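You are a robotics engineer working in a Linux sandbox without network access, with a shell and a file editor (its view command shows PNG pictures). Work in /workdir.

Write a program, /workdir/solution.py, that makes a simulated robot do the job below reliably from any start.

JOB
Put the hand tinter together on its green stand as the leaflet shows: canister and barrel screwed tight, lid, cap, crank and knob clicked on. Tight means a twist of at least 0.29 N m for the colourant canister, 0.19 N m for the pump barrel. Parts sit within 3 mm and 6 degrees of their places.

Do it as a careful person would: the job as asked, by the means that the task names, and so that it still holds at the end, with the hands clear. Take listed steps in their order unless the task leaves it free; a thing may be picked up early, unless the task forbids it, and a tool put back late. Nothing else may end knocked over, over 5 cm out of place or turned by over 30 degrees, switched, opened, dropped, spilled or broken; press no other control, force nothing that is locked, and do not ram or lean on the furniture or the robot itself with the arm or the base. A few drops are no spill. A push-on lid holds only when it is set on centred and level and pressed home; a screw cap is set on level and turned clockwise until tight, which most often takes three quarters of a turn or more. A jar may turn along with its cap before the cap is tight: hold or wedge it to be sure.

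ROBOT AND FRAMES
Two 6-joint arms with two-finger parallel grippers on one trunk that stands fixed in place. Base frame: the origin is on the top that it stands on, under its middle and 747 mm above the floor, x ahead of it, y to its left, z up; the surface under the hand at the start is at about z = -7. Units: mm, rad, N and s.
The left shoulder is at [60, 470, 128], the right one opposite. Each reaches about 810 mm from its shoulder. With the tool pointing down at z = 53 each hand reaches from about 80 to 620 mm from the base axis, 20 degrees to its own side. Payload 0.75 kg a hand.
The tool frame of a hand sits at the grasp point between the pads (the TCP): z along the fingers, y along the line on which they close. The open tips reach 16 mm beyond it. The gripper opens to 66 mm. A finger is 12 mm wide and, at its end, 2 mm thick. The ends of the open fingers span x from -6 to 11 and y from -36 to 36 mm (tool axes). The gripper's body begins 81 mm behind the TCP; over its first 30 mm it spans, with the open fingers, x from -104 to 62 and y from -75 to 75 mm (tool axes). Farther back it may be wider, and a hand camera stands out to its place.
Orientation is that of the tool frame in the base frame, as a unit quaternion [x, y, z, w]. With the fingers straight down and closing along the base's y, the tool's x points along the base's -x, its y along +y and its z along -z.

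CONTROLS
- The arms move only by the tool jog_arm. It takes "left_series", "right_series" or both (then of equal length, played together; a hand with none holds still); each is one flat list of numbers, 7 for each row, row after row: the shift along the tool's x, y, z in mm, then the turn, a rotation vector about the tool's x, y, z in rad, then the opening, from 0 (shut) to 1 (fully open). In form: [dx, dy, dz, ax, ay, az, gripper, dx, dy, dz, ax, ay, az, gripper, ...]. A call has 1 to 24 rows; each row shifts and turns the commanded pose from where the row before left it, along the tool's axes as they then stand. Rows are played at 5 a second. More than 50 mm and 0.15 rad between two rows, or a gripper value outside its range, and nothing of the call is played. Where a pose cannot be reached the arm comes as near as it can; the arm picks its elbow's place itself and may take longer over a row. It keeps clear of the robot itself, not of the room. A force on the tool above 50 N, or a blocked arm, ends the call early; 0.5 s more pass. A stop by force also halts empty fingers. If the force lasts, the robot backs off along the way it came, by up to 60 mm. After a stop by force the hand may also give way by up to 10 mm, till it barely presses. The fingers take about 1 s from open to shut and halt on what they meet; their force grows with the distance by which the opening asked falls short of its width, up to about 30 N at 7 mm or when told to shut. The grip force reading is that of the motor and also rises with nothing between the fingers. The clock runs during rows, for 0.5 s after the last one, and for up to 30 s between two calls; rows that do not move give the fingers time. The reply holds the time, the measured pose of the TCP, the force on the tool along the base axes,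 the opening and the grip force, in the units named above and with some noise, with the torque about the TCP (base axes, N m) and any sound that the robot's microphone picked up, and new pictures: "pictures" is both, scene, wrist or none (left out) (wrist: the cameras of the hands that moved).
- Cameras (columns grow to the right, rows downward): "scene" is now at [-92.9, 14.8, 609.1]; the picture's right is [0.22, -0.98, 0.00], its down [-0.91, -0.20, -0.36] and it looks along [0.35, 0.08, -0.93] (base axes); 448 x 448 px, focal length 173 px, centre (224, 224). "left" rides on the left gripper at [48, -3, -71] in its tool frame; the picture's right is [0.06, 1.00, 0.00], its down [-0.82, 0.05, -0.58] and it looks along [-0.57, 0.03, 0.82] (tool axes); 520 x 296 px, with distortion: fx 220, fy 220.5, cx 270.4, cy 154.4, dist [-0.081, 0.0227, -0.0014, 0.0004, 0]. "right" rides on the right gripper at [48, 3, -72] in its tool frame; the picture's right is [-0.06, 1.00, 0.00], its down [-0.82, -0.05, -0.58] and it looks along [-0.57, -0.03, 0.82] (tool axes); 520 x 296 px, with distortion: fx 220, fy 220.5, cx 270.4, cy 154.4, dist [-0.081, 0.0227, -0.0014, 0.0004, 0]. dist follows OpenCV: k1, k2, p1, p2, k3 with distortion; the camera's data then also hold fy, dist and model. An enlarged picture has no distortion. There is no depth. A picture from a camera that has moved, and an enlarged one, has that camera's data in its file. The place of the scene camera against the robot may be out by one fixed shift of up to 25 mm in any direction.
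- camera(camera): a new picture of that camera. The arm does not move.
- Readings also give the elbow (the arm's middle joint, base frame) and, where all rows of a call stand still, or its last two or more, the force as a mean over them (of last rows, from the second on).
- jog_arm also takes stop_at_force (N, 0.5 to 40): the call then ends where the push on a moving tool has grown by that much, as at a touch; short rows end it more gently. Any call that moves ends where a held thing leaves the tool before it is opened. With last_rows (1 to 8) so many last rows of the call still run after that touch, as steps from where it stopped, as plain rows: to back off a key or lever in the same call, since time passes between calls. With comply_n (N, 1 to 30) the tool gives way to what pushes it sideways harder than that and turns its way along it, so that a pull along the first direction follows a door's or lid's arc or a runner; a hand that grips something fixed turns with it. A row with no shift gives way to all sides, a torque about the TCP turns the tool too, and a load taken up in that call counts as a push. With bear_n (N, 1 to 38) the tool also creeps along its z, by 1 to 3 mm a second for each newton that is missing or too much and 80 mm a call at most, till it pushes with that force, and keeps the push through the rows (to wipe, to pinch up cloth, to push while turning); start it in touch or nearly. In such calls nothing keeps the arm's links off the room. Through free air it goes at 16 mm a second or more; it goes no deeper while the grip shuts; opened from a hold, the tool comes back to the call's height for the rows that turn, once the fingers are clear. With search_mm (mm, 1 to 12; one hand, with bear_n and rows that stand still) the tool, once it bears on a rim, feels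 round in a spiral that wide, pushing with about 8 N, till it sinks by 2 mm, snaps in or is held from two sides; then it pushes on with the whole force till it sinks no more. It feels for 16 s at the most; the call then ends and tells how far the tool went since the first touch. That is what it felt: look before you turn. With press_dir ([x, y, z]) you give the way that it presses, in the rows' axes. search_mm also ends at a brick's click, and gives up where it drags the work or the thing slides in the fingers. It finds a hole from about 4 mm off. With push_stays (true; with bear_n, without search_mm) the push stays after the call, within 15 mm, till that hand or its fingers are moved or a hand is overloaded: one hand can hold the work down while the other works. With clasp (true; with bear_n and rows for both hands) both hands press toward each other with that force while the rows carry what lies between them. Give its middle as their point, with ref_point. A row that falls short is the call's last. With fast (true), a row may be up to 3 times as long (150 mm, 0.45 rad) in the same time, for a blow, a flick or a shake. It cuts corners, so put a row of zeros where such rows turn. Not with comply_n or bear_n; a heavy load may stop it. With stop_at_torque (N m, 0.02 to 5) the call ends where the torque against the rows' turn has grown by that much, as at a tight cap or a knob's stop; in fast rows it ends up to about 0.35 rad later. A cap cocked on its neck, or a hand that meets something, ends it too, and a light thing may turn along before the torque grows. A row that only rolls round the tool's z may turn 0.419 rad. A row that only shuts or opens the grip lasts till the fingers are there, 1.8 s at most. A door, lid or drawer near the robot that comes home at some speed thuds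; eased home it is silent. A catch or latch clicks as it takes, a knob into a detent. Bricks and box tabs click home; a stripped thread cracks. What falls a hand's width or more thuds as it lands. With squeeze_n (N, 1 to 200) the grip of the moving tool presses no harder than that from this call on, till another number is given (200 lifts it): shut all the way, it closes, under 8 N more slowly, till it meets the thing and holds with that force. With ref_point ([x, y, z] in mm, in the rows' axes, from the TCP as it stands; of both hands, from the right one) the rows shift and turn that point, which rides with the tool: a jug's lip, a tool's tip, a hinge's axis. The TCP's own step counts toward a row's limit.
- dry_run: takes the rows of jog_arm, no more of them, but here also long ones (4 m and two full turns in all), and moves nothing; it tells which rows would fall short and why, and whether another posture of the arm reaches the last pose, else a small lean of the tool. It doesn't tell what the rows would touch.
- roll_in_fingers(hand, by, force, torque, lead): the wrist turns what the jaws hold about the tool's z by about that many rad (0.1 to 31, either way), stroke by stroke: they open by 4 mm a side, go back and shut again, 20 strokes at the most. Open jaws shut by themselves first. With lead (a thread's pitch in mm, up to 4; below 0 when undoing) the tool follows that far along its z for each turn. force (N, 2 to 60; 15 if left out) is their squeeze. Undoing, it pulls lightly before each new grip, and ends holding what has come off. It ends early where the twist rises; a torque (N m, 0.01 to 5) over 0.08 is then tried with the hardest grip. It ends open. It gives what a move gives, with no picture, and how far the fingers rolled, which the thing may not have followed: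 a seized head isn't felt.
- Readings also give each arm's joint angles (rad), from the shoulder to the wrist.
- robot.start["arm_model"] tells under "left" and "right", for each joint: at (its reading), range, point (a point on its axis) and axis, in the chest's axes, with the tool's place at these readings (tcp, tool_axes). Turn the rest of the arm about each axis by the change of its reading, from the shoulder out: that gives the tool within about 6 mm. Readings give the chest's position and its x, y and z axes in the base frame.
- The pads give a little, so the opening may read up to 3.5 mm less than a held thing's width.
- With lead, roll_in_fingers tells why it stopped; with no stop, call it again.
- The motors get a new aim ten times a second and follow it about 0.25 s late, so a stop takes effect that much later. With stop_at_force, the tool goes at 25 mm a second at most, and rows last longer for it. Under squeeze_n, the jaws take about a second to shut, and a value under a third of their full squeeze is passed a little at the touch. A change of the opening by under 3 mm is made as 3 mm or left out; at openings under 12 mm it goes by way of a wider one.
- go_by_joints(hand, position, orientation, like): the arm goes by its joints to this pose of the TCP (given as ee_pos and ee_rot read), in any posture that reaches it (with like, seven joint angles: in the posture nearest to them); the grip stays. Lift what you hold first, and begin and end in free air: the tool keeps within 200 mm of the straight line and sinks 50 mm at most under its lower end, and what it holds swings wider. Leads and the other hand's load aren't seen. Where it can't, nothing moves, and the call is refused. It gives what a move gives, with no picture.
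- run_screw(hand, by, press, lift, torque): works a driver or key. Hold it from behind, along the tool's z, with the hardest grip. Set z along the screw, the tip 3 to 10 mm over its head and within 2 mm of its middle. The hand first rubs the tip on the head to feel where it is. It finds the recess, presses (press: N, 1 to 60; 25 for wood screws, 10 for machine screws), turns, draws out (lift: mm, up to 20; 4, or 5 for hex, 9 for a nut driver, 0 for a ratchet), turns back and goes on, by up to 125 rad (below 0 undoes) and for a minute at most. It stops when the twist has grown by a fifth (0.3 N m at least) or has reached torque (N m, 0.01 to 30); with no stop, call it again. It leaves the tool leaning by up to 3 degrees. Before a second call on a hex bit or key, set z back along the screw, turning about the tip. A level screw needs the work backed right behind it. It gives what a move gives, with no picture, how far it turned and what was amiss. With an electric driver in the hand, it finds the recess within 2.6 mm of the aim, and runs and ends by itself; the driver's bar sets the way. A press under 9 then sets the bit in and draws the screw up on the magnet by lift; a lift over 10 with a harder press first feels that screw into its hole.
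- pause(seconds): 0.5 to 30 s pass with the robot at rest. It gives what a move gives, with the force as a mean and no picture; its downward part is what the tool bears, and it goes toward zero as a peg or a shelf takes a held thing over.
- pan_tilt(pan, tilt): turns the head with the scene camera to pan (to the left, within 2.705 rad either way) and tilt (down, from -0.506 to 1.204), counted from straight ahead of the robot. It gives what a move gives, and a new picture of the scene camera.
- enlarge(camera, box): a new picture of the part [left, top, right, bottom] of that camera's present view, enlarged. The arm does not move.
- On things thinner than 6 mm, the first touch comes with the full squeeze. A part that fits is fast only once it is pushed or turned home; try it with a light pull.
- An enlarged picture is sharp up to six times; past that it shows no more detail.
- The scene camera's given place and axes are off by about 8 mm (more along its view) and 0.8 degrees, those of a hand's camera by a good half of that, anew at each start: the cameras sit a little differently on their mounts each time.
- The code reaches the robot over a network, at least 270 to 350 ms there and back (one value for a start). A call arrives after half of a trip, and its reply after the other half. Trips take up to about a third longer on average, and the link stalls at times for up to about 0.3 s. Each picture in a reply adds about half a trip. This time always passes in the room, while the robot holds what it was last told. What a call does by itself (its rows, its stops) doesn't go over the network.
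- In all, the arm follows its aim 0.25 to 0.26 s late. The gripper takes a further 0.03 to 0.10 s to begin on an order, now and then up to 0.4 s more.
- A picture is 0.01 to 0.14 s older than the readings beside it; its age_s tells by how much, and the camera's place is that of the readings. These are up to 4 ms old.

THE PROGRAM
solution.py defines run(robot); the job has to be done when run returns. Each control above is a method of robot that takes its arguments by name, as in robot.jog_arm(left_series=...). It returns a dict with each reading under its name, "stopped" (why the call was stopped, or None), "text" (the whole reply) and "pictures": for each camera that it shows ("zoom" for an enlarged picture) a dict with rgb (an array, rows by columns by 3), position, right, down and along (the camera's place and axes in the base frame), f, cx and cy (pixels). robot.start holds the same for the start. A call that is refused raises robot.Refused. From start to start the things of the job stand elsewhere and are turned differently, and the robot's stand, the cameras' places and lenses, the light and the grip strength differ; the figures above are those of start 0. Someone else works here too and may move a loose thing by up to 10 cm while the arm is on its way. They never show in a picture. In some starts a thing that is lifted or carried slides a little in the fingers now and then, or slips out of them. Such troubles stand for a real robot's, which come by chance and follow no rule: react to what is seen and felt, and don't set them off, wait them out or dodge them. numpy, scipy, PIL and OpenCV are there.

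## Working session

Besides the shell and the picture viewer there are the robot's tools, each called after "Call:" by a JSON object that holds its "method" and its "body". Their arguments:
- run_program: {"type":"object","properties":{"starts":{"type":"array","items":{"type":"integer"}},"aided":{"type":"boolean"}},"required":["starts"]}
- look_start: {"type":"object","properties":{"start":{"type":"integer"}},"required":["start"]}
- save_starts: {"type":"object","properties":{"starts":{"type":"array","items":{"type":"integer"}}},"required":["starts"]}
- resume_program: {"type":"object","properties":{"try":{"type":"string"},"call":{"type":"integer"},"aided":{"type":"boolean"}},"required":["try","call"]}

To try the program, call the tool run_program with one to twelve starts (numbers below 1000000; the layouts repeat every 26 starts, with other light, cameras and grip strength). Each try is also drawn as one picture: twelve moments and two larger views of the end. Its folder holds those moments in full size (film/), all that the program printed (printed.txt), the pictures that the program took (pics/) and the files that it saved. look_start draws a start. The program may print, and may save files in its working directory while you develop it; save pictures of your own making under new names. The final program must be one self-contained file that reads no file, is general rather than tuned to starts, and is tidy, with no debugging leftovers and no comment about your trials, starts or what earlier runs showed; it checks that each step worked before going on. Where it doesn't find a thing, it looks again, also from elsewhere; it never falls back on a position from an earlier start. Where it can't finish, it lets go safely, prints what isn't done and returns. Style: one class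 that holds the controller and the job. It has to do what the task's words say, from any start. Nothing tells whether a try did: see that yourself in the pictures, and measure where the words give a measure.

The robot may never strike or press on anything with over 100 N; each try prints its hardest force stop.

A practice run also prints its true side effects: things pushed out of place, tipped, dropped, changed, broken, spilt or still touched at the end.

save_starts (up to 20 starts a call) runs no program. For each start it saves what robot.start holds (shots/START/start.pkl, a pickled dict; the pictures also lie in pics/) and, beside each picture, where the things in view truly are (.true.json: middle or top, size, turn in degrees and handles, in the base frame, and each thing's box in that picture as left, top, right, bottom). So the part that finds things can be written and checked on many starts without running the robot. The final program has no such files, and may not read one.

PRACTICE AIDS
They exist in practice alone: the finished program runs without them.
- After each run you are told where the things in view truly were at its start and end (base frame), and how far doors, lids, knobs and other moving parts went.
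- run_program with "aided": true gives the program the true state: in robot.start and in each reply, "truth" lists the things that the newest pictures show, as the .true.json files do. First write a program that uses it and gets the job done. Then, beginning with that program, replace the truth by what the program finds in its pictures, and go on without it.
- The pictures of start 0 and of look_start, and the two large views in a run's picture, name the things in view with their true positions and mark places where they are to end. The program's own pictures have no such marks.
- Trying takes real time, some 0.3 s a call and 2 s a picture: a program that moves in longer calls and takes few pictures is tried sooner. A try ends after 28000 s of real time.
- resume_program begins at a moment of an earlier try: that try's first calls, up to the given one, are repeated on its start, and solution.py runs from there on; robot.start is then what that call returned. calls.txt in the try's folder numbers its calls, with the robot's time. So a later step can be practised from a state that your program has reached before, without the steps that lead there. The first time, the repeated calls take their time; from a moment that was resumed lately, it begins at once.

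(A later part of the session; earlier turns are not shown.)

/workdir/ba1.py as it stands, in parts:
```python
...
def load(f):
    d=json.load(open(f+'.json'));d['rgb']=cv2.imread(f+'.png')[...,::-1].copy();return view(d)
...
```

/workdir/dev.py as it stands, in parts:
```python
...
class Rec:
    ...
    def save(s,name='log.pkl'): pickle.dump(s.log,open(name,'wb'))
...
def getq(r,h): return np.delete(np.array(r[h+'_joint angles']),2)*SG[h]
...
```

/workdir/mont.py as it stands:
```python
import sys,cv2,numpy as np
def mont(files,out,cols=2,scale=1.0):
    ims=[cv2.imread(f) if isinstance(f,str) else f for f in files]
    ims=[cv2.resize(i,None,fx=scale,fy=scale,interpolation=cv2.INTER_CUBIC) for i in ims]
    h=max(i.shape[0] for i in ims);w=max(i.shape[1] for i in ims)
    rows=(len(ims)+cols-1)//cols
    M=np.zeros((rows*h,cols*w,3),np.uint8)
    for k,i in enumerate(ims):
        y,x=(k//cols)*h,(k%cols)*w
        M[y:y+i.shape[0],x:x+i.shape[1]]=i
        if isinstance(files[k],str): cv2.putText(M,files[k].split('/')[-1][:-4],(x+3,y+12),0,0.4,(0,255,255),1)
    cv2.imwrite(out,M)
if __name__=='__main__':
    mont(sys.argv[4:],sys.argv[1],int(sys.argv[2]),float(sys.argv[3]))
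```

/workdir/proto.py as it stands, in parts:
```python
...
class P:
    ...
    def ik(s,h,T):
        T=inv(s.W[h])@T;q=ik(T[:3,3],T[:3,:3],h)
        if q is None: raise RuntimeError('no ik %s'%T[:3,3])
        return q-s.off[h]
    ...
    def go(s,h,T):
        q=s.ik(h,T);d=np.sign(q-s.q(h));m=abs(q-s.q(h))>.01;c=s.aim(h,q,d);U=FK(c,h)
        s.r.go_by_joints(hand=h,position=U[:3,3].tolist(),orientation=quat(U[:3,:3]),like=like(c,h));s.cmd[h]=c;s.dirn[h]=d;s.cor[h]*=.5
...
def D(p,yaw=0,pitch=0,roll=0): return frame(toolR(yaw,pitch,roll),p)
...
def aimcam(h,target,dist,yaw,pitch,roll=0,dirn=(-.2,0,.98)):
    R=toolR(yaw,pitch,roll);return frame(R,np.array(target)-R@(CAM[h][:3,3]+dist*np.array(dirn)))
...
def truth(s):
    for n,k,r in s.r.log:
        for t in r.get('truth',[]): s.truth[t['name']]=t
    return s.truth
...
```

View /tmp/m1.png

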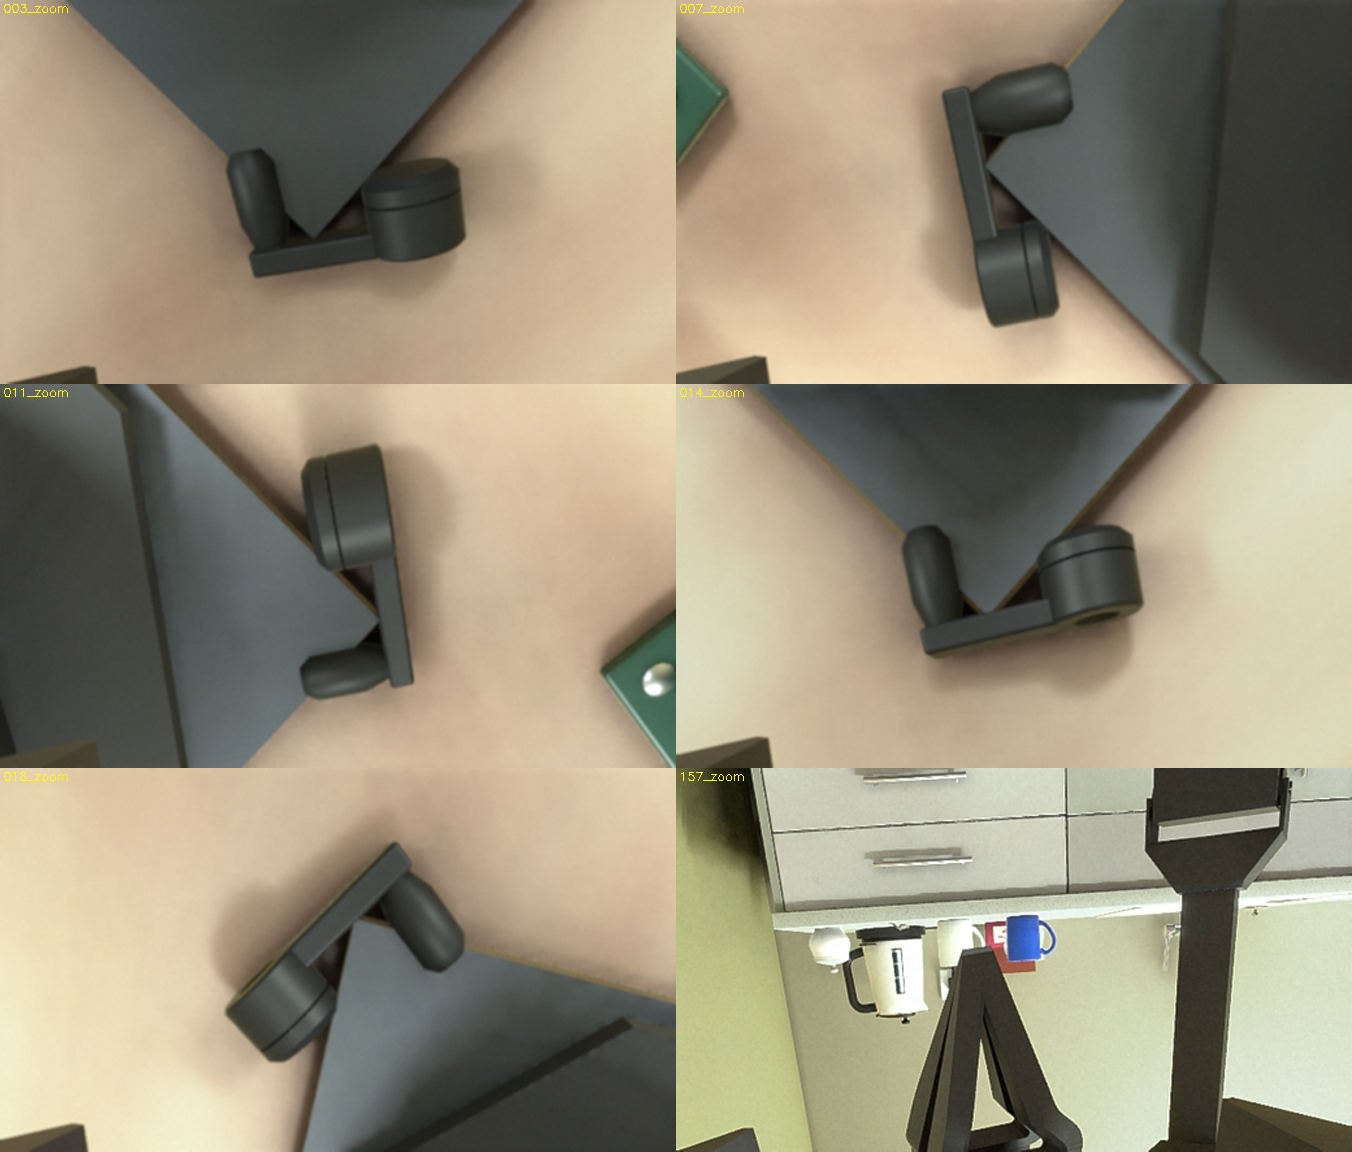

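View /tmp/m2.png

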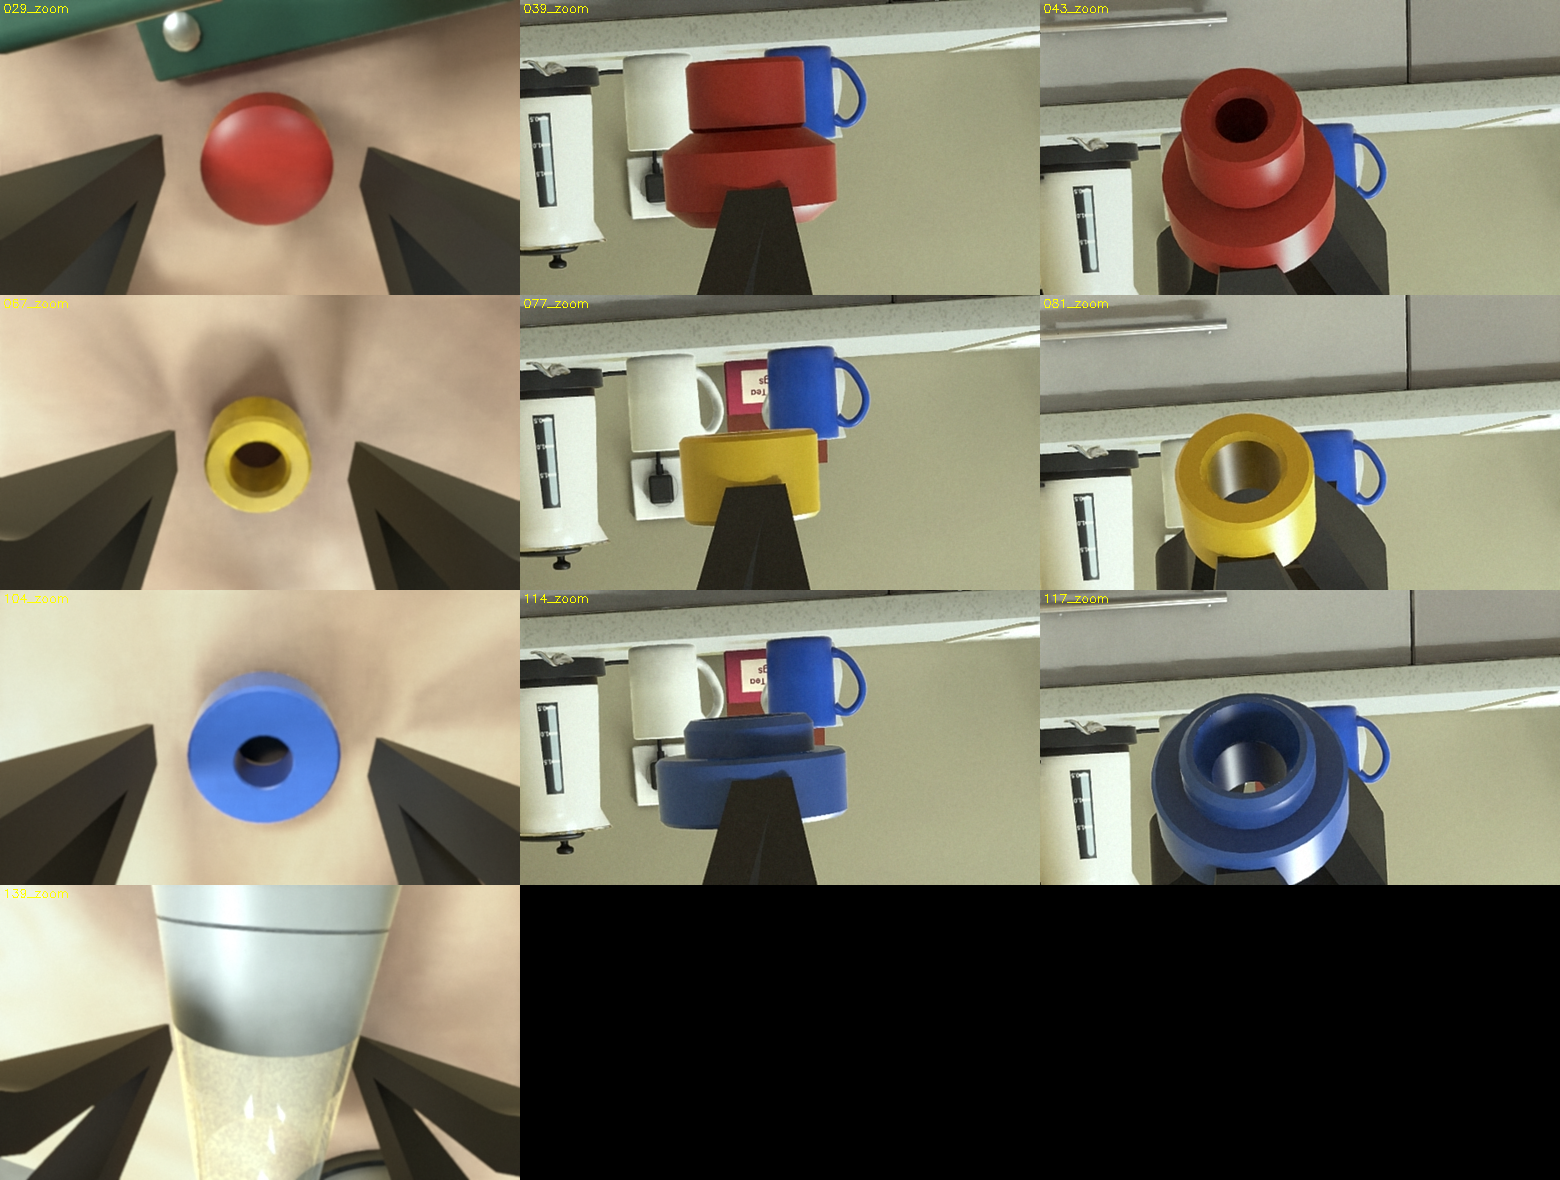

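Call:
{"method": "save_starts", "body": {"starts": [26,27,28,29,30,31,32,33,34,35,36,37,38,52,53,54,55,56,57,58]}}

```text
shots/26: start.pkl, pics/000_scene.true.json, pics/000_right.true.json, pics/000_left.true.json
shots/27: start.pkl, pics/000_scene.true.json, pics/000_right.true.json, pics/000_left.true.json
shots/28: start.pkl, pics/000_scene.true.json, pics/000_right.true.json, pics/000_left.true.json
shots/29: start.pkl, pics/000_scene.true.json, pics/000_right.true.json, pics/000_left.true.json
shots/30: start.pkl, pics/000_scene.true.json, pics/000_right.true.json, pics/000_left.true.json
shots/31: start.pkl, pics/000_scene.true.json, pics/000_right.true.json, pics/000_left.true.json
shots/32: start.pkl, pics/000_scene.true.json, pics/000_right.true.json, pics/000_left.true.json
shots/33: start.pkl, pics/000_scene.true.json, pics/000_right.true.json, pics/000_left.true.json
shots/34: start.pkl, pics/000_scene.true.json, pics/000_right.true.json, pics/000_left.true.json
shots/35: start.pkl, pics/000_scene.true.json, pics/000_right.true.json, pics/000_left.true.json
shots/36: start.pkl, pics/000_scene.true.json, pics/000_right.true.json, pics/000_left.true.json
shots/37: start.pkl, pics/000_scene.true.json, pics/000_right.true.json, pics/000_left.true.json
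shots/38: start.pkl, pics/000_scene.true.json, pics/000_right.true.json, pics/000_left.true.json
shots/52: start.pkl, pics/000_scene.true.json, pics/000_right.true.json, pics/000_left.true.json
shots/53: start.pkl, pics/000_scene.true.json, pics/000_right.true.json, pics/000_left.true.json
shots/54: start.pkl, pics/000_scene.true.json, pics/000_right.true.json, pics/000_left.true.json
shots/55: start.pkl, pics/000_scene.true.json, pics/000_right.true.json, pics/000_left.true.json
shots/56: start.pkl, pics/000_scene.true.json, pics/000_right.true.json, pics/000_left.true.json
shots/57: start.pkl, pics/000_scene.true.json, pics/000_right.true.json, pics/000_left.true.json
shots/58: start.pkl, pics/000_scene.true.json, pics/000_right.true.json, pics/000_left.true.json
```

```bash
cd /workdir
python3 - <<'E'
import sys; sys.path.insert(0,'/workdir')
from proto import *
import cv2,glob,json
from mont import mont
ims=[]
for s in list(range(13))+list(range(26,39))+list(range(52,59)):
    st=pickle.load(open(f'shots/{s}/start.pkl','rb'))
    print(s,st['left_ee_pos'],np.degrees(getq(st,'left')).round(),st['right_ee_pos'],np.degrees(getq(st,'right')).round(),st['head pan, tilt'],round(st['pictures']['scene']['f']))
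    ims.append(st['pictures']['scene']['rgb'][40:300,60:400,::-1].copy())
mont(ims[:30],'/tmp/m1.png',5,.9)
E
```

```text
0 [267.0, 323.9, 366.7] [-35. -14.  77.   0. 117. -35.] [393.8, -469.6, 201.4] [  0.  -4. 100.  -0.  86.  -0.] [0.216, 1.201] 173
1 [309.4, 172.4, 287.5] [-50.   8.  68.  -0. 105. -50.] [277.9, -73.1, 275.8] [ 61.  23.  48.   0. 110.  61.] [0.134, 1.129] 228
2 [299.4, 356.5, 318.7] [-25. -15.  88.  -0. 108. -25.] [394.4, -470.0, 202.0] [ 0. -4. 99.  0. 85.  0.] [0.272, 0.983] 218
3 [294.4, 196.7, 278.2] [-49.   2.  78.  -0. 101. -49.] [347.6, -51.8, 241.8] [ 55.  40.  26.   0. 115.  55.] [0.147, 1.154] 220
4 [371.3, 387.6, 275.8] [-15.  -6.  87.  -0. 100. -15.] [284.7, -30.1, 240.4] [ 63.  33.  39.   0. 110.  62.] [0.079, 1.061] 194
5 [335.6, 250.0, 244.4] [-39.  -0.  87.  -0.  94. -38.] [285.3, -28.0, 241.8] [ 63.  34.  36.   0. 111.  62.] [0.284, 1.047] 172
6 [284.8, 348.8, 338.3] [-28. -15.  85.  -0. 112. -28.] [394.3, -470.0, 201.8] [ 0. -4. 99. -0. 85.  0.] [0.553, 1.011] 177
7 [267.3, 406.3, 356.4] [-17. -21.  86.  -0. 116. -17.] [394.2, -469.1, 201.5] [ 0. -4. 99. -0. 85. -0.] [0.55, 1.035] 172
8 [342.9, 238.9, 239.4] [-39.   2.  85.  -0.  94. -39.] [327.3, -128.1, 238.1] [52. 16. 66.  0. 99. 52.] [0.131, 1.201] 191
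9 [284.0, 308.8, 346.6] [-36. -11.  79.   0. 113. -36.] [394.4, -469.3, 201.5] [ 0. -4. 99. -0. 85.  0.] [0.075, 1.021] 170
10 [376.1, 264.7, 240.6] [-33.   4.  82.  -0.  95. -33.] [348.0, -53.4, 238.8] [ 55.  39.  29.   0. 114.  55.] [0.382, 1.159] 228
11 [338.6, 401.5, 247.9] [-14. -13. 100.   0.  94. -14.] [286.7, -13.0, 244.2] [ 64.  43.  19.   0. 119.  63.] [0.216, 0.923] 178
12 [295.5, 297.6, 350.3] [-36.  -8.  75.  -0. 114. -36.] [394.2, -470.2, 201.5] [  0.  -4. 100.   0.  85.  -0.] [0.272, 0.908] 190
26 [322.0, 355.9, 309.1] [-24. -11.  87.   0. 106. -23.] [393.9, -469.4, 201.5] [  0.  -4. 100.  -0.  86.  -0.] [0.293, 1.103] 175
27 [307.7, 174.9, 242.2] [-50.   6.  80.  -0.  96. -50.] [343.3, -75.0, 240.3] [ 54.  30.  43.   0. 108.  54.] [0.237, 1.201] 196
28 [286.1, 306.3, 311.9] [-36. -12.  87.  -0. 106. -36.] [394.2, -470.3, 201.9] [ 0. -4. 99.  0. 85.  0.] [0.304, 0.969] 175
29 [351.9, 225.4, 243.4] [-40.   5.  81.  -0.  95. -40.] [343.1, -74.8, 242.0] [ 54.  30.  43.   0. 108.  54.] [0.227, 1.201] 184
30 [329.4, 258.3, 243.3] [-38.  -2.  90.  -0.  94. -38.] [284.6, -35.9, 268.1] [ 63.  36.  28.   0. 118.  62.] [0.049, 1.201] 185
31 [418.1, 407.7, 244.8] [-10.   2.  85.  -0.  95. -10.] [346.5, -57.2, 242.5] [ 55.  37.  31.   0. 113.  55.] [0.391, 1.098] 180
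32 [262.5, 326.1, 363.5] [-35. -15.  79.  -0. 117. -35.] [394.4, -470.0, 202.1] [ 0. -4. 99. -0. 85.  0.] [0.499, 1.005] 175
33 [336.2, 490.0, 290.2] [  4. -14.  93.   0. 102.   4.] [394.4, -469.2, 201.7] [ 0. -4. 99. -0. 85. -0.] [0.403, 1.201] 196
34 [298.2, 190.3, 289.6] [-50.   4.  74.  -0. 104. -49.] [275.5, -82.5, 272.3] [ 61.  20.  54.   0. 107.  61.] [0.175, 1.201] 173
35 [275.4, 224.0, 303.5] [-49.  -4.  80.  -0. 105. -49.] [285.9, -20.2, 236.5] [ 63.  36.  34.   0. 111.  63.] [0.251, 0.969] 173
36 [342.8, 240.3, 240.5] [-39.   2.  85.  -0.  94. -39.] [344.9, -68.4, 239.3] [ 55.  32.  41.   0. 109.  54.] [0.384, 1.131] 196
37 [351.2, 319.8, 286.4] [-27.  -4.  84.  -0. 102. -27.] [394.0, -470.0, 201.5] [  0.  -4. 100.  -0.  86.  -0.] [0.302, 1.162] 204
38 [340.2, 307.3, 243.2] [-30.  -6.  94.  -0.  93. -30.] [286.7, -13.4, 240.0] [ 64.  41.  24.   0. 116.  63.] [0.286, 1.047] 224
52 [290.0, 401.6, 310.3] [-17. -20.  94.   0. 107. -17.] [394.1, -469.4, 201.5] [  0.  -4. 100.  -0.  86.  -0.] [0.297, 1.012] 195
53 [298.3, 191.4, 271.7] [-50.   3.  78.  -0. 100. -49.] [347.9, -52.8, 240.4] [ 55.  39.  27.   0. 115.  55.] [0.246, 1.119] 181
54 [300.7, 327.7, 303.3] [-30. -13.  89.  -0. 105. -30.] [394.4, -470.1, 201.9] [ 0. -4. 99.  0. 85.  0.] [0.311, 1.098] 196
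55 [300.5, 187.4, 298.7] [-50.   5.  70.  -0. 106. -49.] [347.8, -50.6, 242.0] [ 56.  41.  25.   0. 116.  55.] [0.126, 1.155] 190
56 [319.7, 361.9, 244.3] [-23. -14. 102.  -0.  93. -23.] [286.1, -12.3, 240.7] [ 64.  42.  23.   0. 117.  63.] [0.056, 1.122] 168
57 [375.5, 288.0, 244.7] [-30.   2.  85.  -0.  95. -30.] [346.6, -56.3, 242.3] [ 55.  38.  30.   0. 114.  55.] [0.351, 1.014] 211
58 [322.6, 365.5, 327.6] [-22. -11.  83.  -0. 109. -21.] [393.9, -470.0, 201.7] [  0.  -4. 100.  -0.  85.   0.] [0.295, 1.045] 196
```

View /tmp/m1.png

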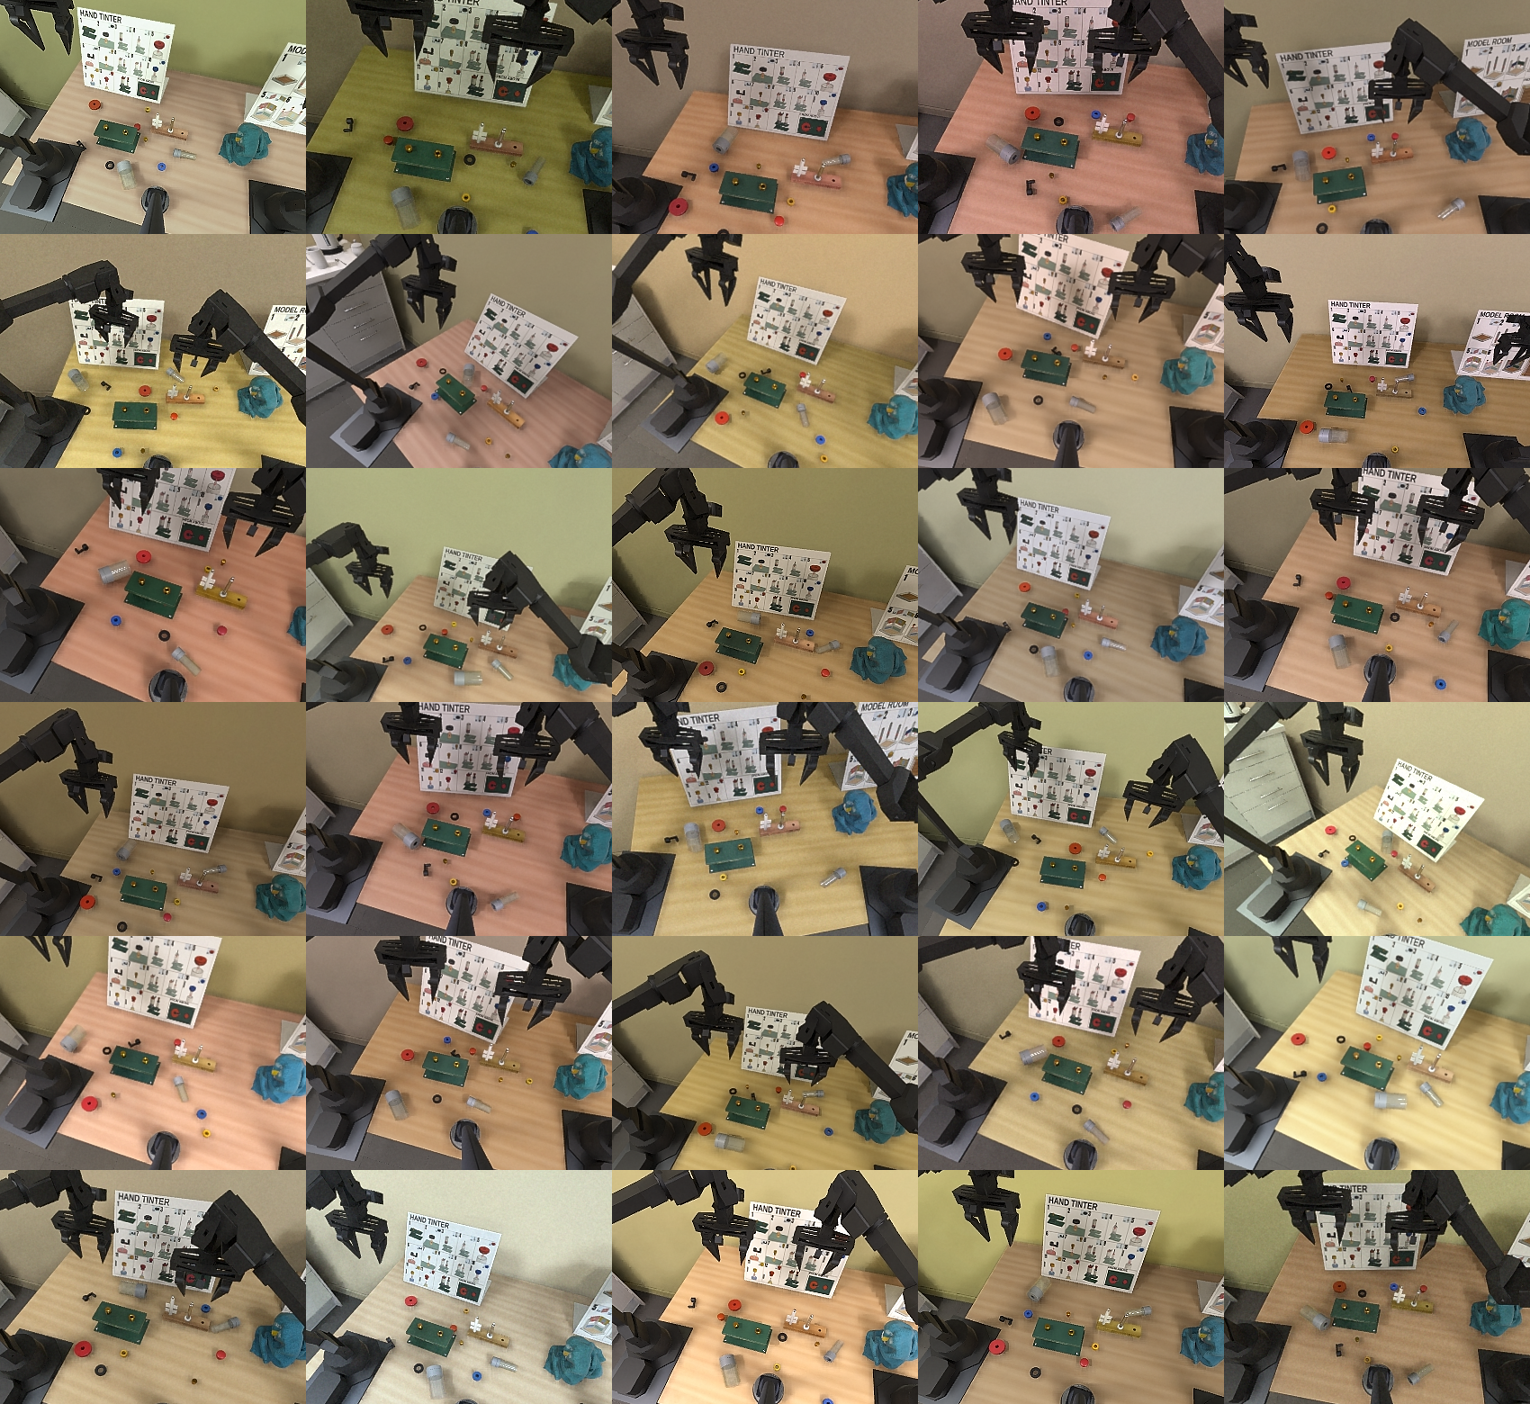

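```bash
cd /workdir; cat > solution.py <<'E'
import sys; sys.path.insert(0,'/workdir')
from proto import *
import cv2
def box_at(pic,P,half,aspect=1.):
    x=np.array([pic['right'],pic['down'],pic['along']])@(np.array(P)-pic['position']);H,W=pic['rgb'].shape[:2]
    u=x[:2]/x[2]*pic['f']+[pic['cx'],pic['cy']];w=np.array([aspect,1])*half/x[2]*pic['f'];u=np.clip(u,w,[W,H]-w)
    return [int(a) for a in np.r_[u-w,u+w]]
def run(robot):
    s=P(robot);s.truth={};s.off['left']*=0;s.W['left']=np.eye(4)
    try:
        for h,g in(('right',-1),('left',1)):
            s.go(h,D((230,g*560,330),g*28))
        pic=s.r.pan_tilt(pan=.3,tilt=1.15)['pictures']['scene'];tr=dict(truth(s))
        for x in(100,400):
            for y in(-170,130,430): s.r.enlarge(camera='scene',box=box_at(pic,(x,y,-5),200))
        im=pic['rgb'].astype(float);m=((im[...,1]>im[...,0]*1.25)&(im[...,1]>im[...,2]*1.02)).astype(np.uint8)
        n,lab,st,cen=cv2.connectedComponentsWithStats(m);best=None
        for i in range(1,n):
            d=np.array([pic['right'],pic['down'],pic['along']]).T@np.r_[(cen[i]-[pic['cx'],pic['cy']])/pic['f'],1];p=pic['position']+d*(45-pic['position'][2])/d[2]
            if 120<p[0]<400 and 0<p[1]<350 and(best is None or st[i,4]>best[0]): best=(st[i,4],p)
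        c=best[1];print('stand',c);lf=min(t['centre'][0] for n,k,r in s.r.log for t in r.get('truth',[]) if t['name']=='leaflet' and t['centre'][1]>-200)
        for h,views in(('left',((0,0),(-90,0),(-180,0),(90,0),(-50,30),(-50,-20),(-130,30),(20,30))),('right',((70,50),(100,45),(40,45),(75,65)))):
            for k,(yaw,pitch) in enumerate(views):
                for roll in((0,) if h=='left' else(0,90) if k==0 else(0,-90) if k==1 else(0,)):
                    T=aimcam(h,c,270 if h=='left' else 300,yaw,pitch,roll,dirn=(-.3,0,.954))
                    try: s.go(h,T);s.r.pause(seconds=.5);s.r.enlarge(camera=h,box=[110,0,430,182])
                    except Exception as e: print(h,yaw,pitch,e)
            if h=='left':
                for name,t in tr.items():
                    if 'size' not in t or name in('leaflet','teal t-shirt'): continue
                    p=np.array(t['centre']);a=np.degrees(np.arctan2(p[1]-470,p[0]-60))
                    for pitch in(0,15,30,45):
                        T=aimcam(h,p,250,a,pitch,0,dirn=(-.3,0,.954))
                        if T[0,3]>lf-150 and pitch<30: continue
                        try: s.ik(h,T)
                        except RuntimeError: continue
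                        if np.hypot(*T[:2,3])<150 or T[2,3]<130 and pitch<30: continue
                        try: s.go(h,T);s.r.pause(seconds=.5);s.r.enlarge(camera=h,box=[138,0,402,150])
                        except Exception as e: print(name,e)
                        break
                s.go(h,D((230,560,330),28))
    finally: s.r.save()
E
```

```text
(no output)
```

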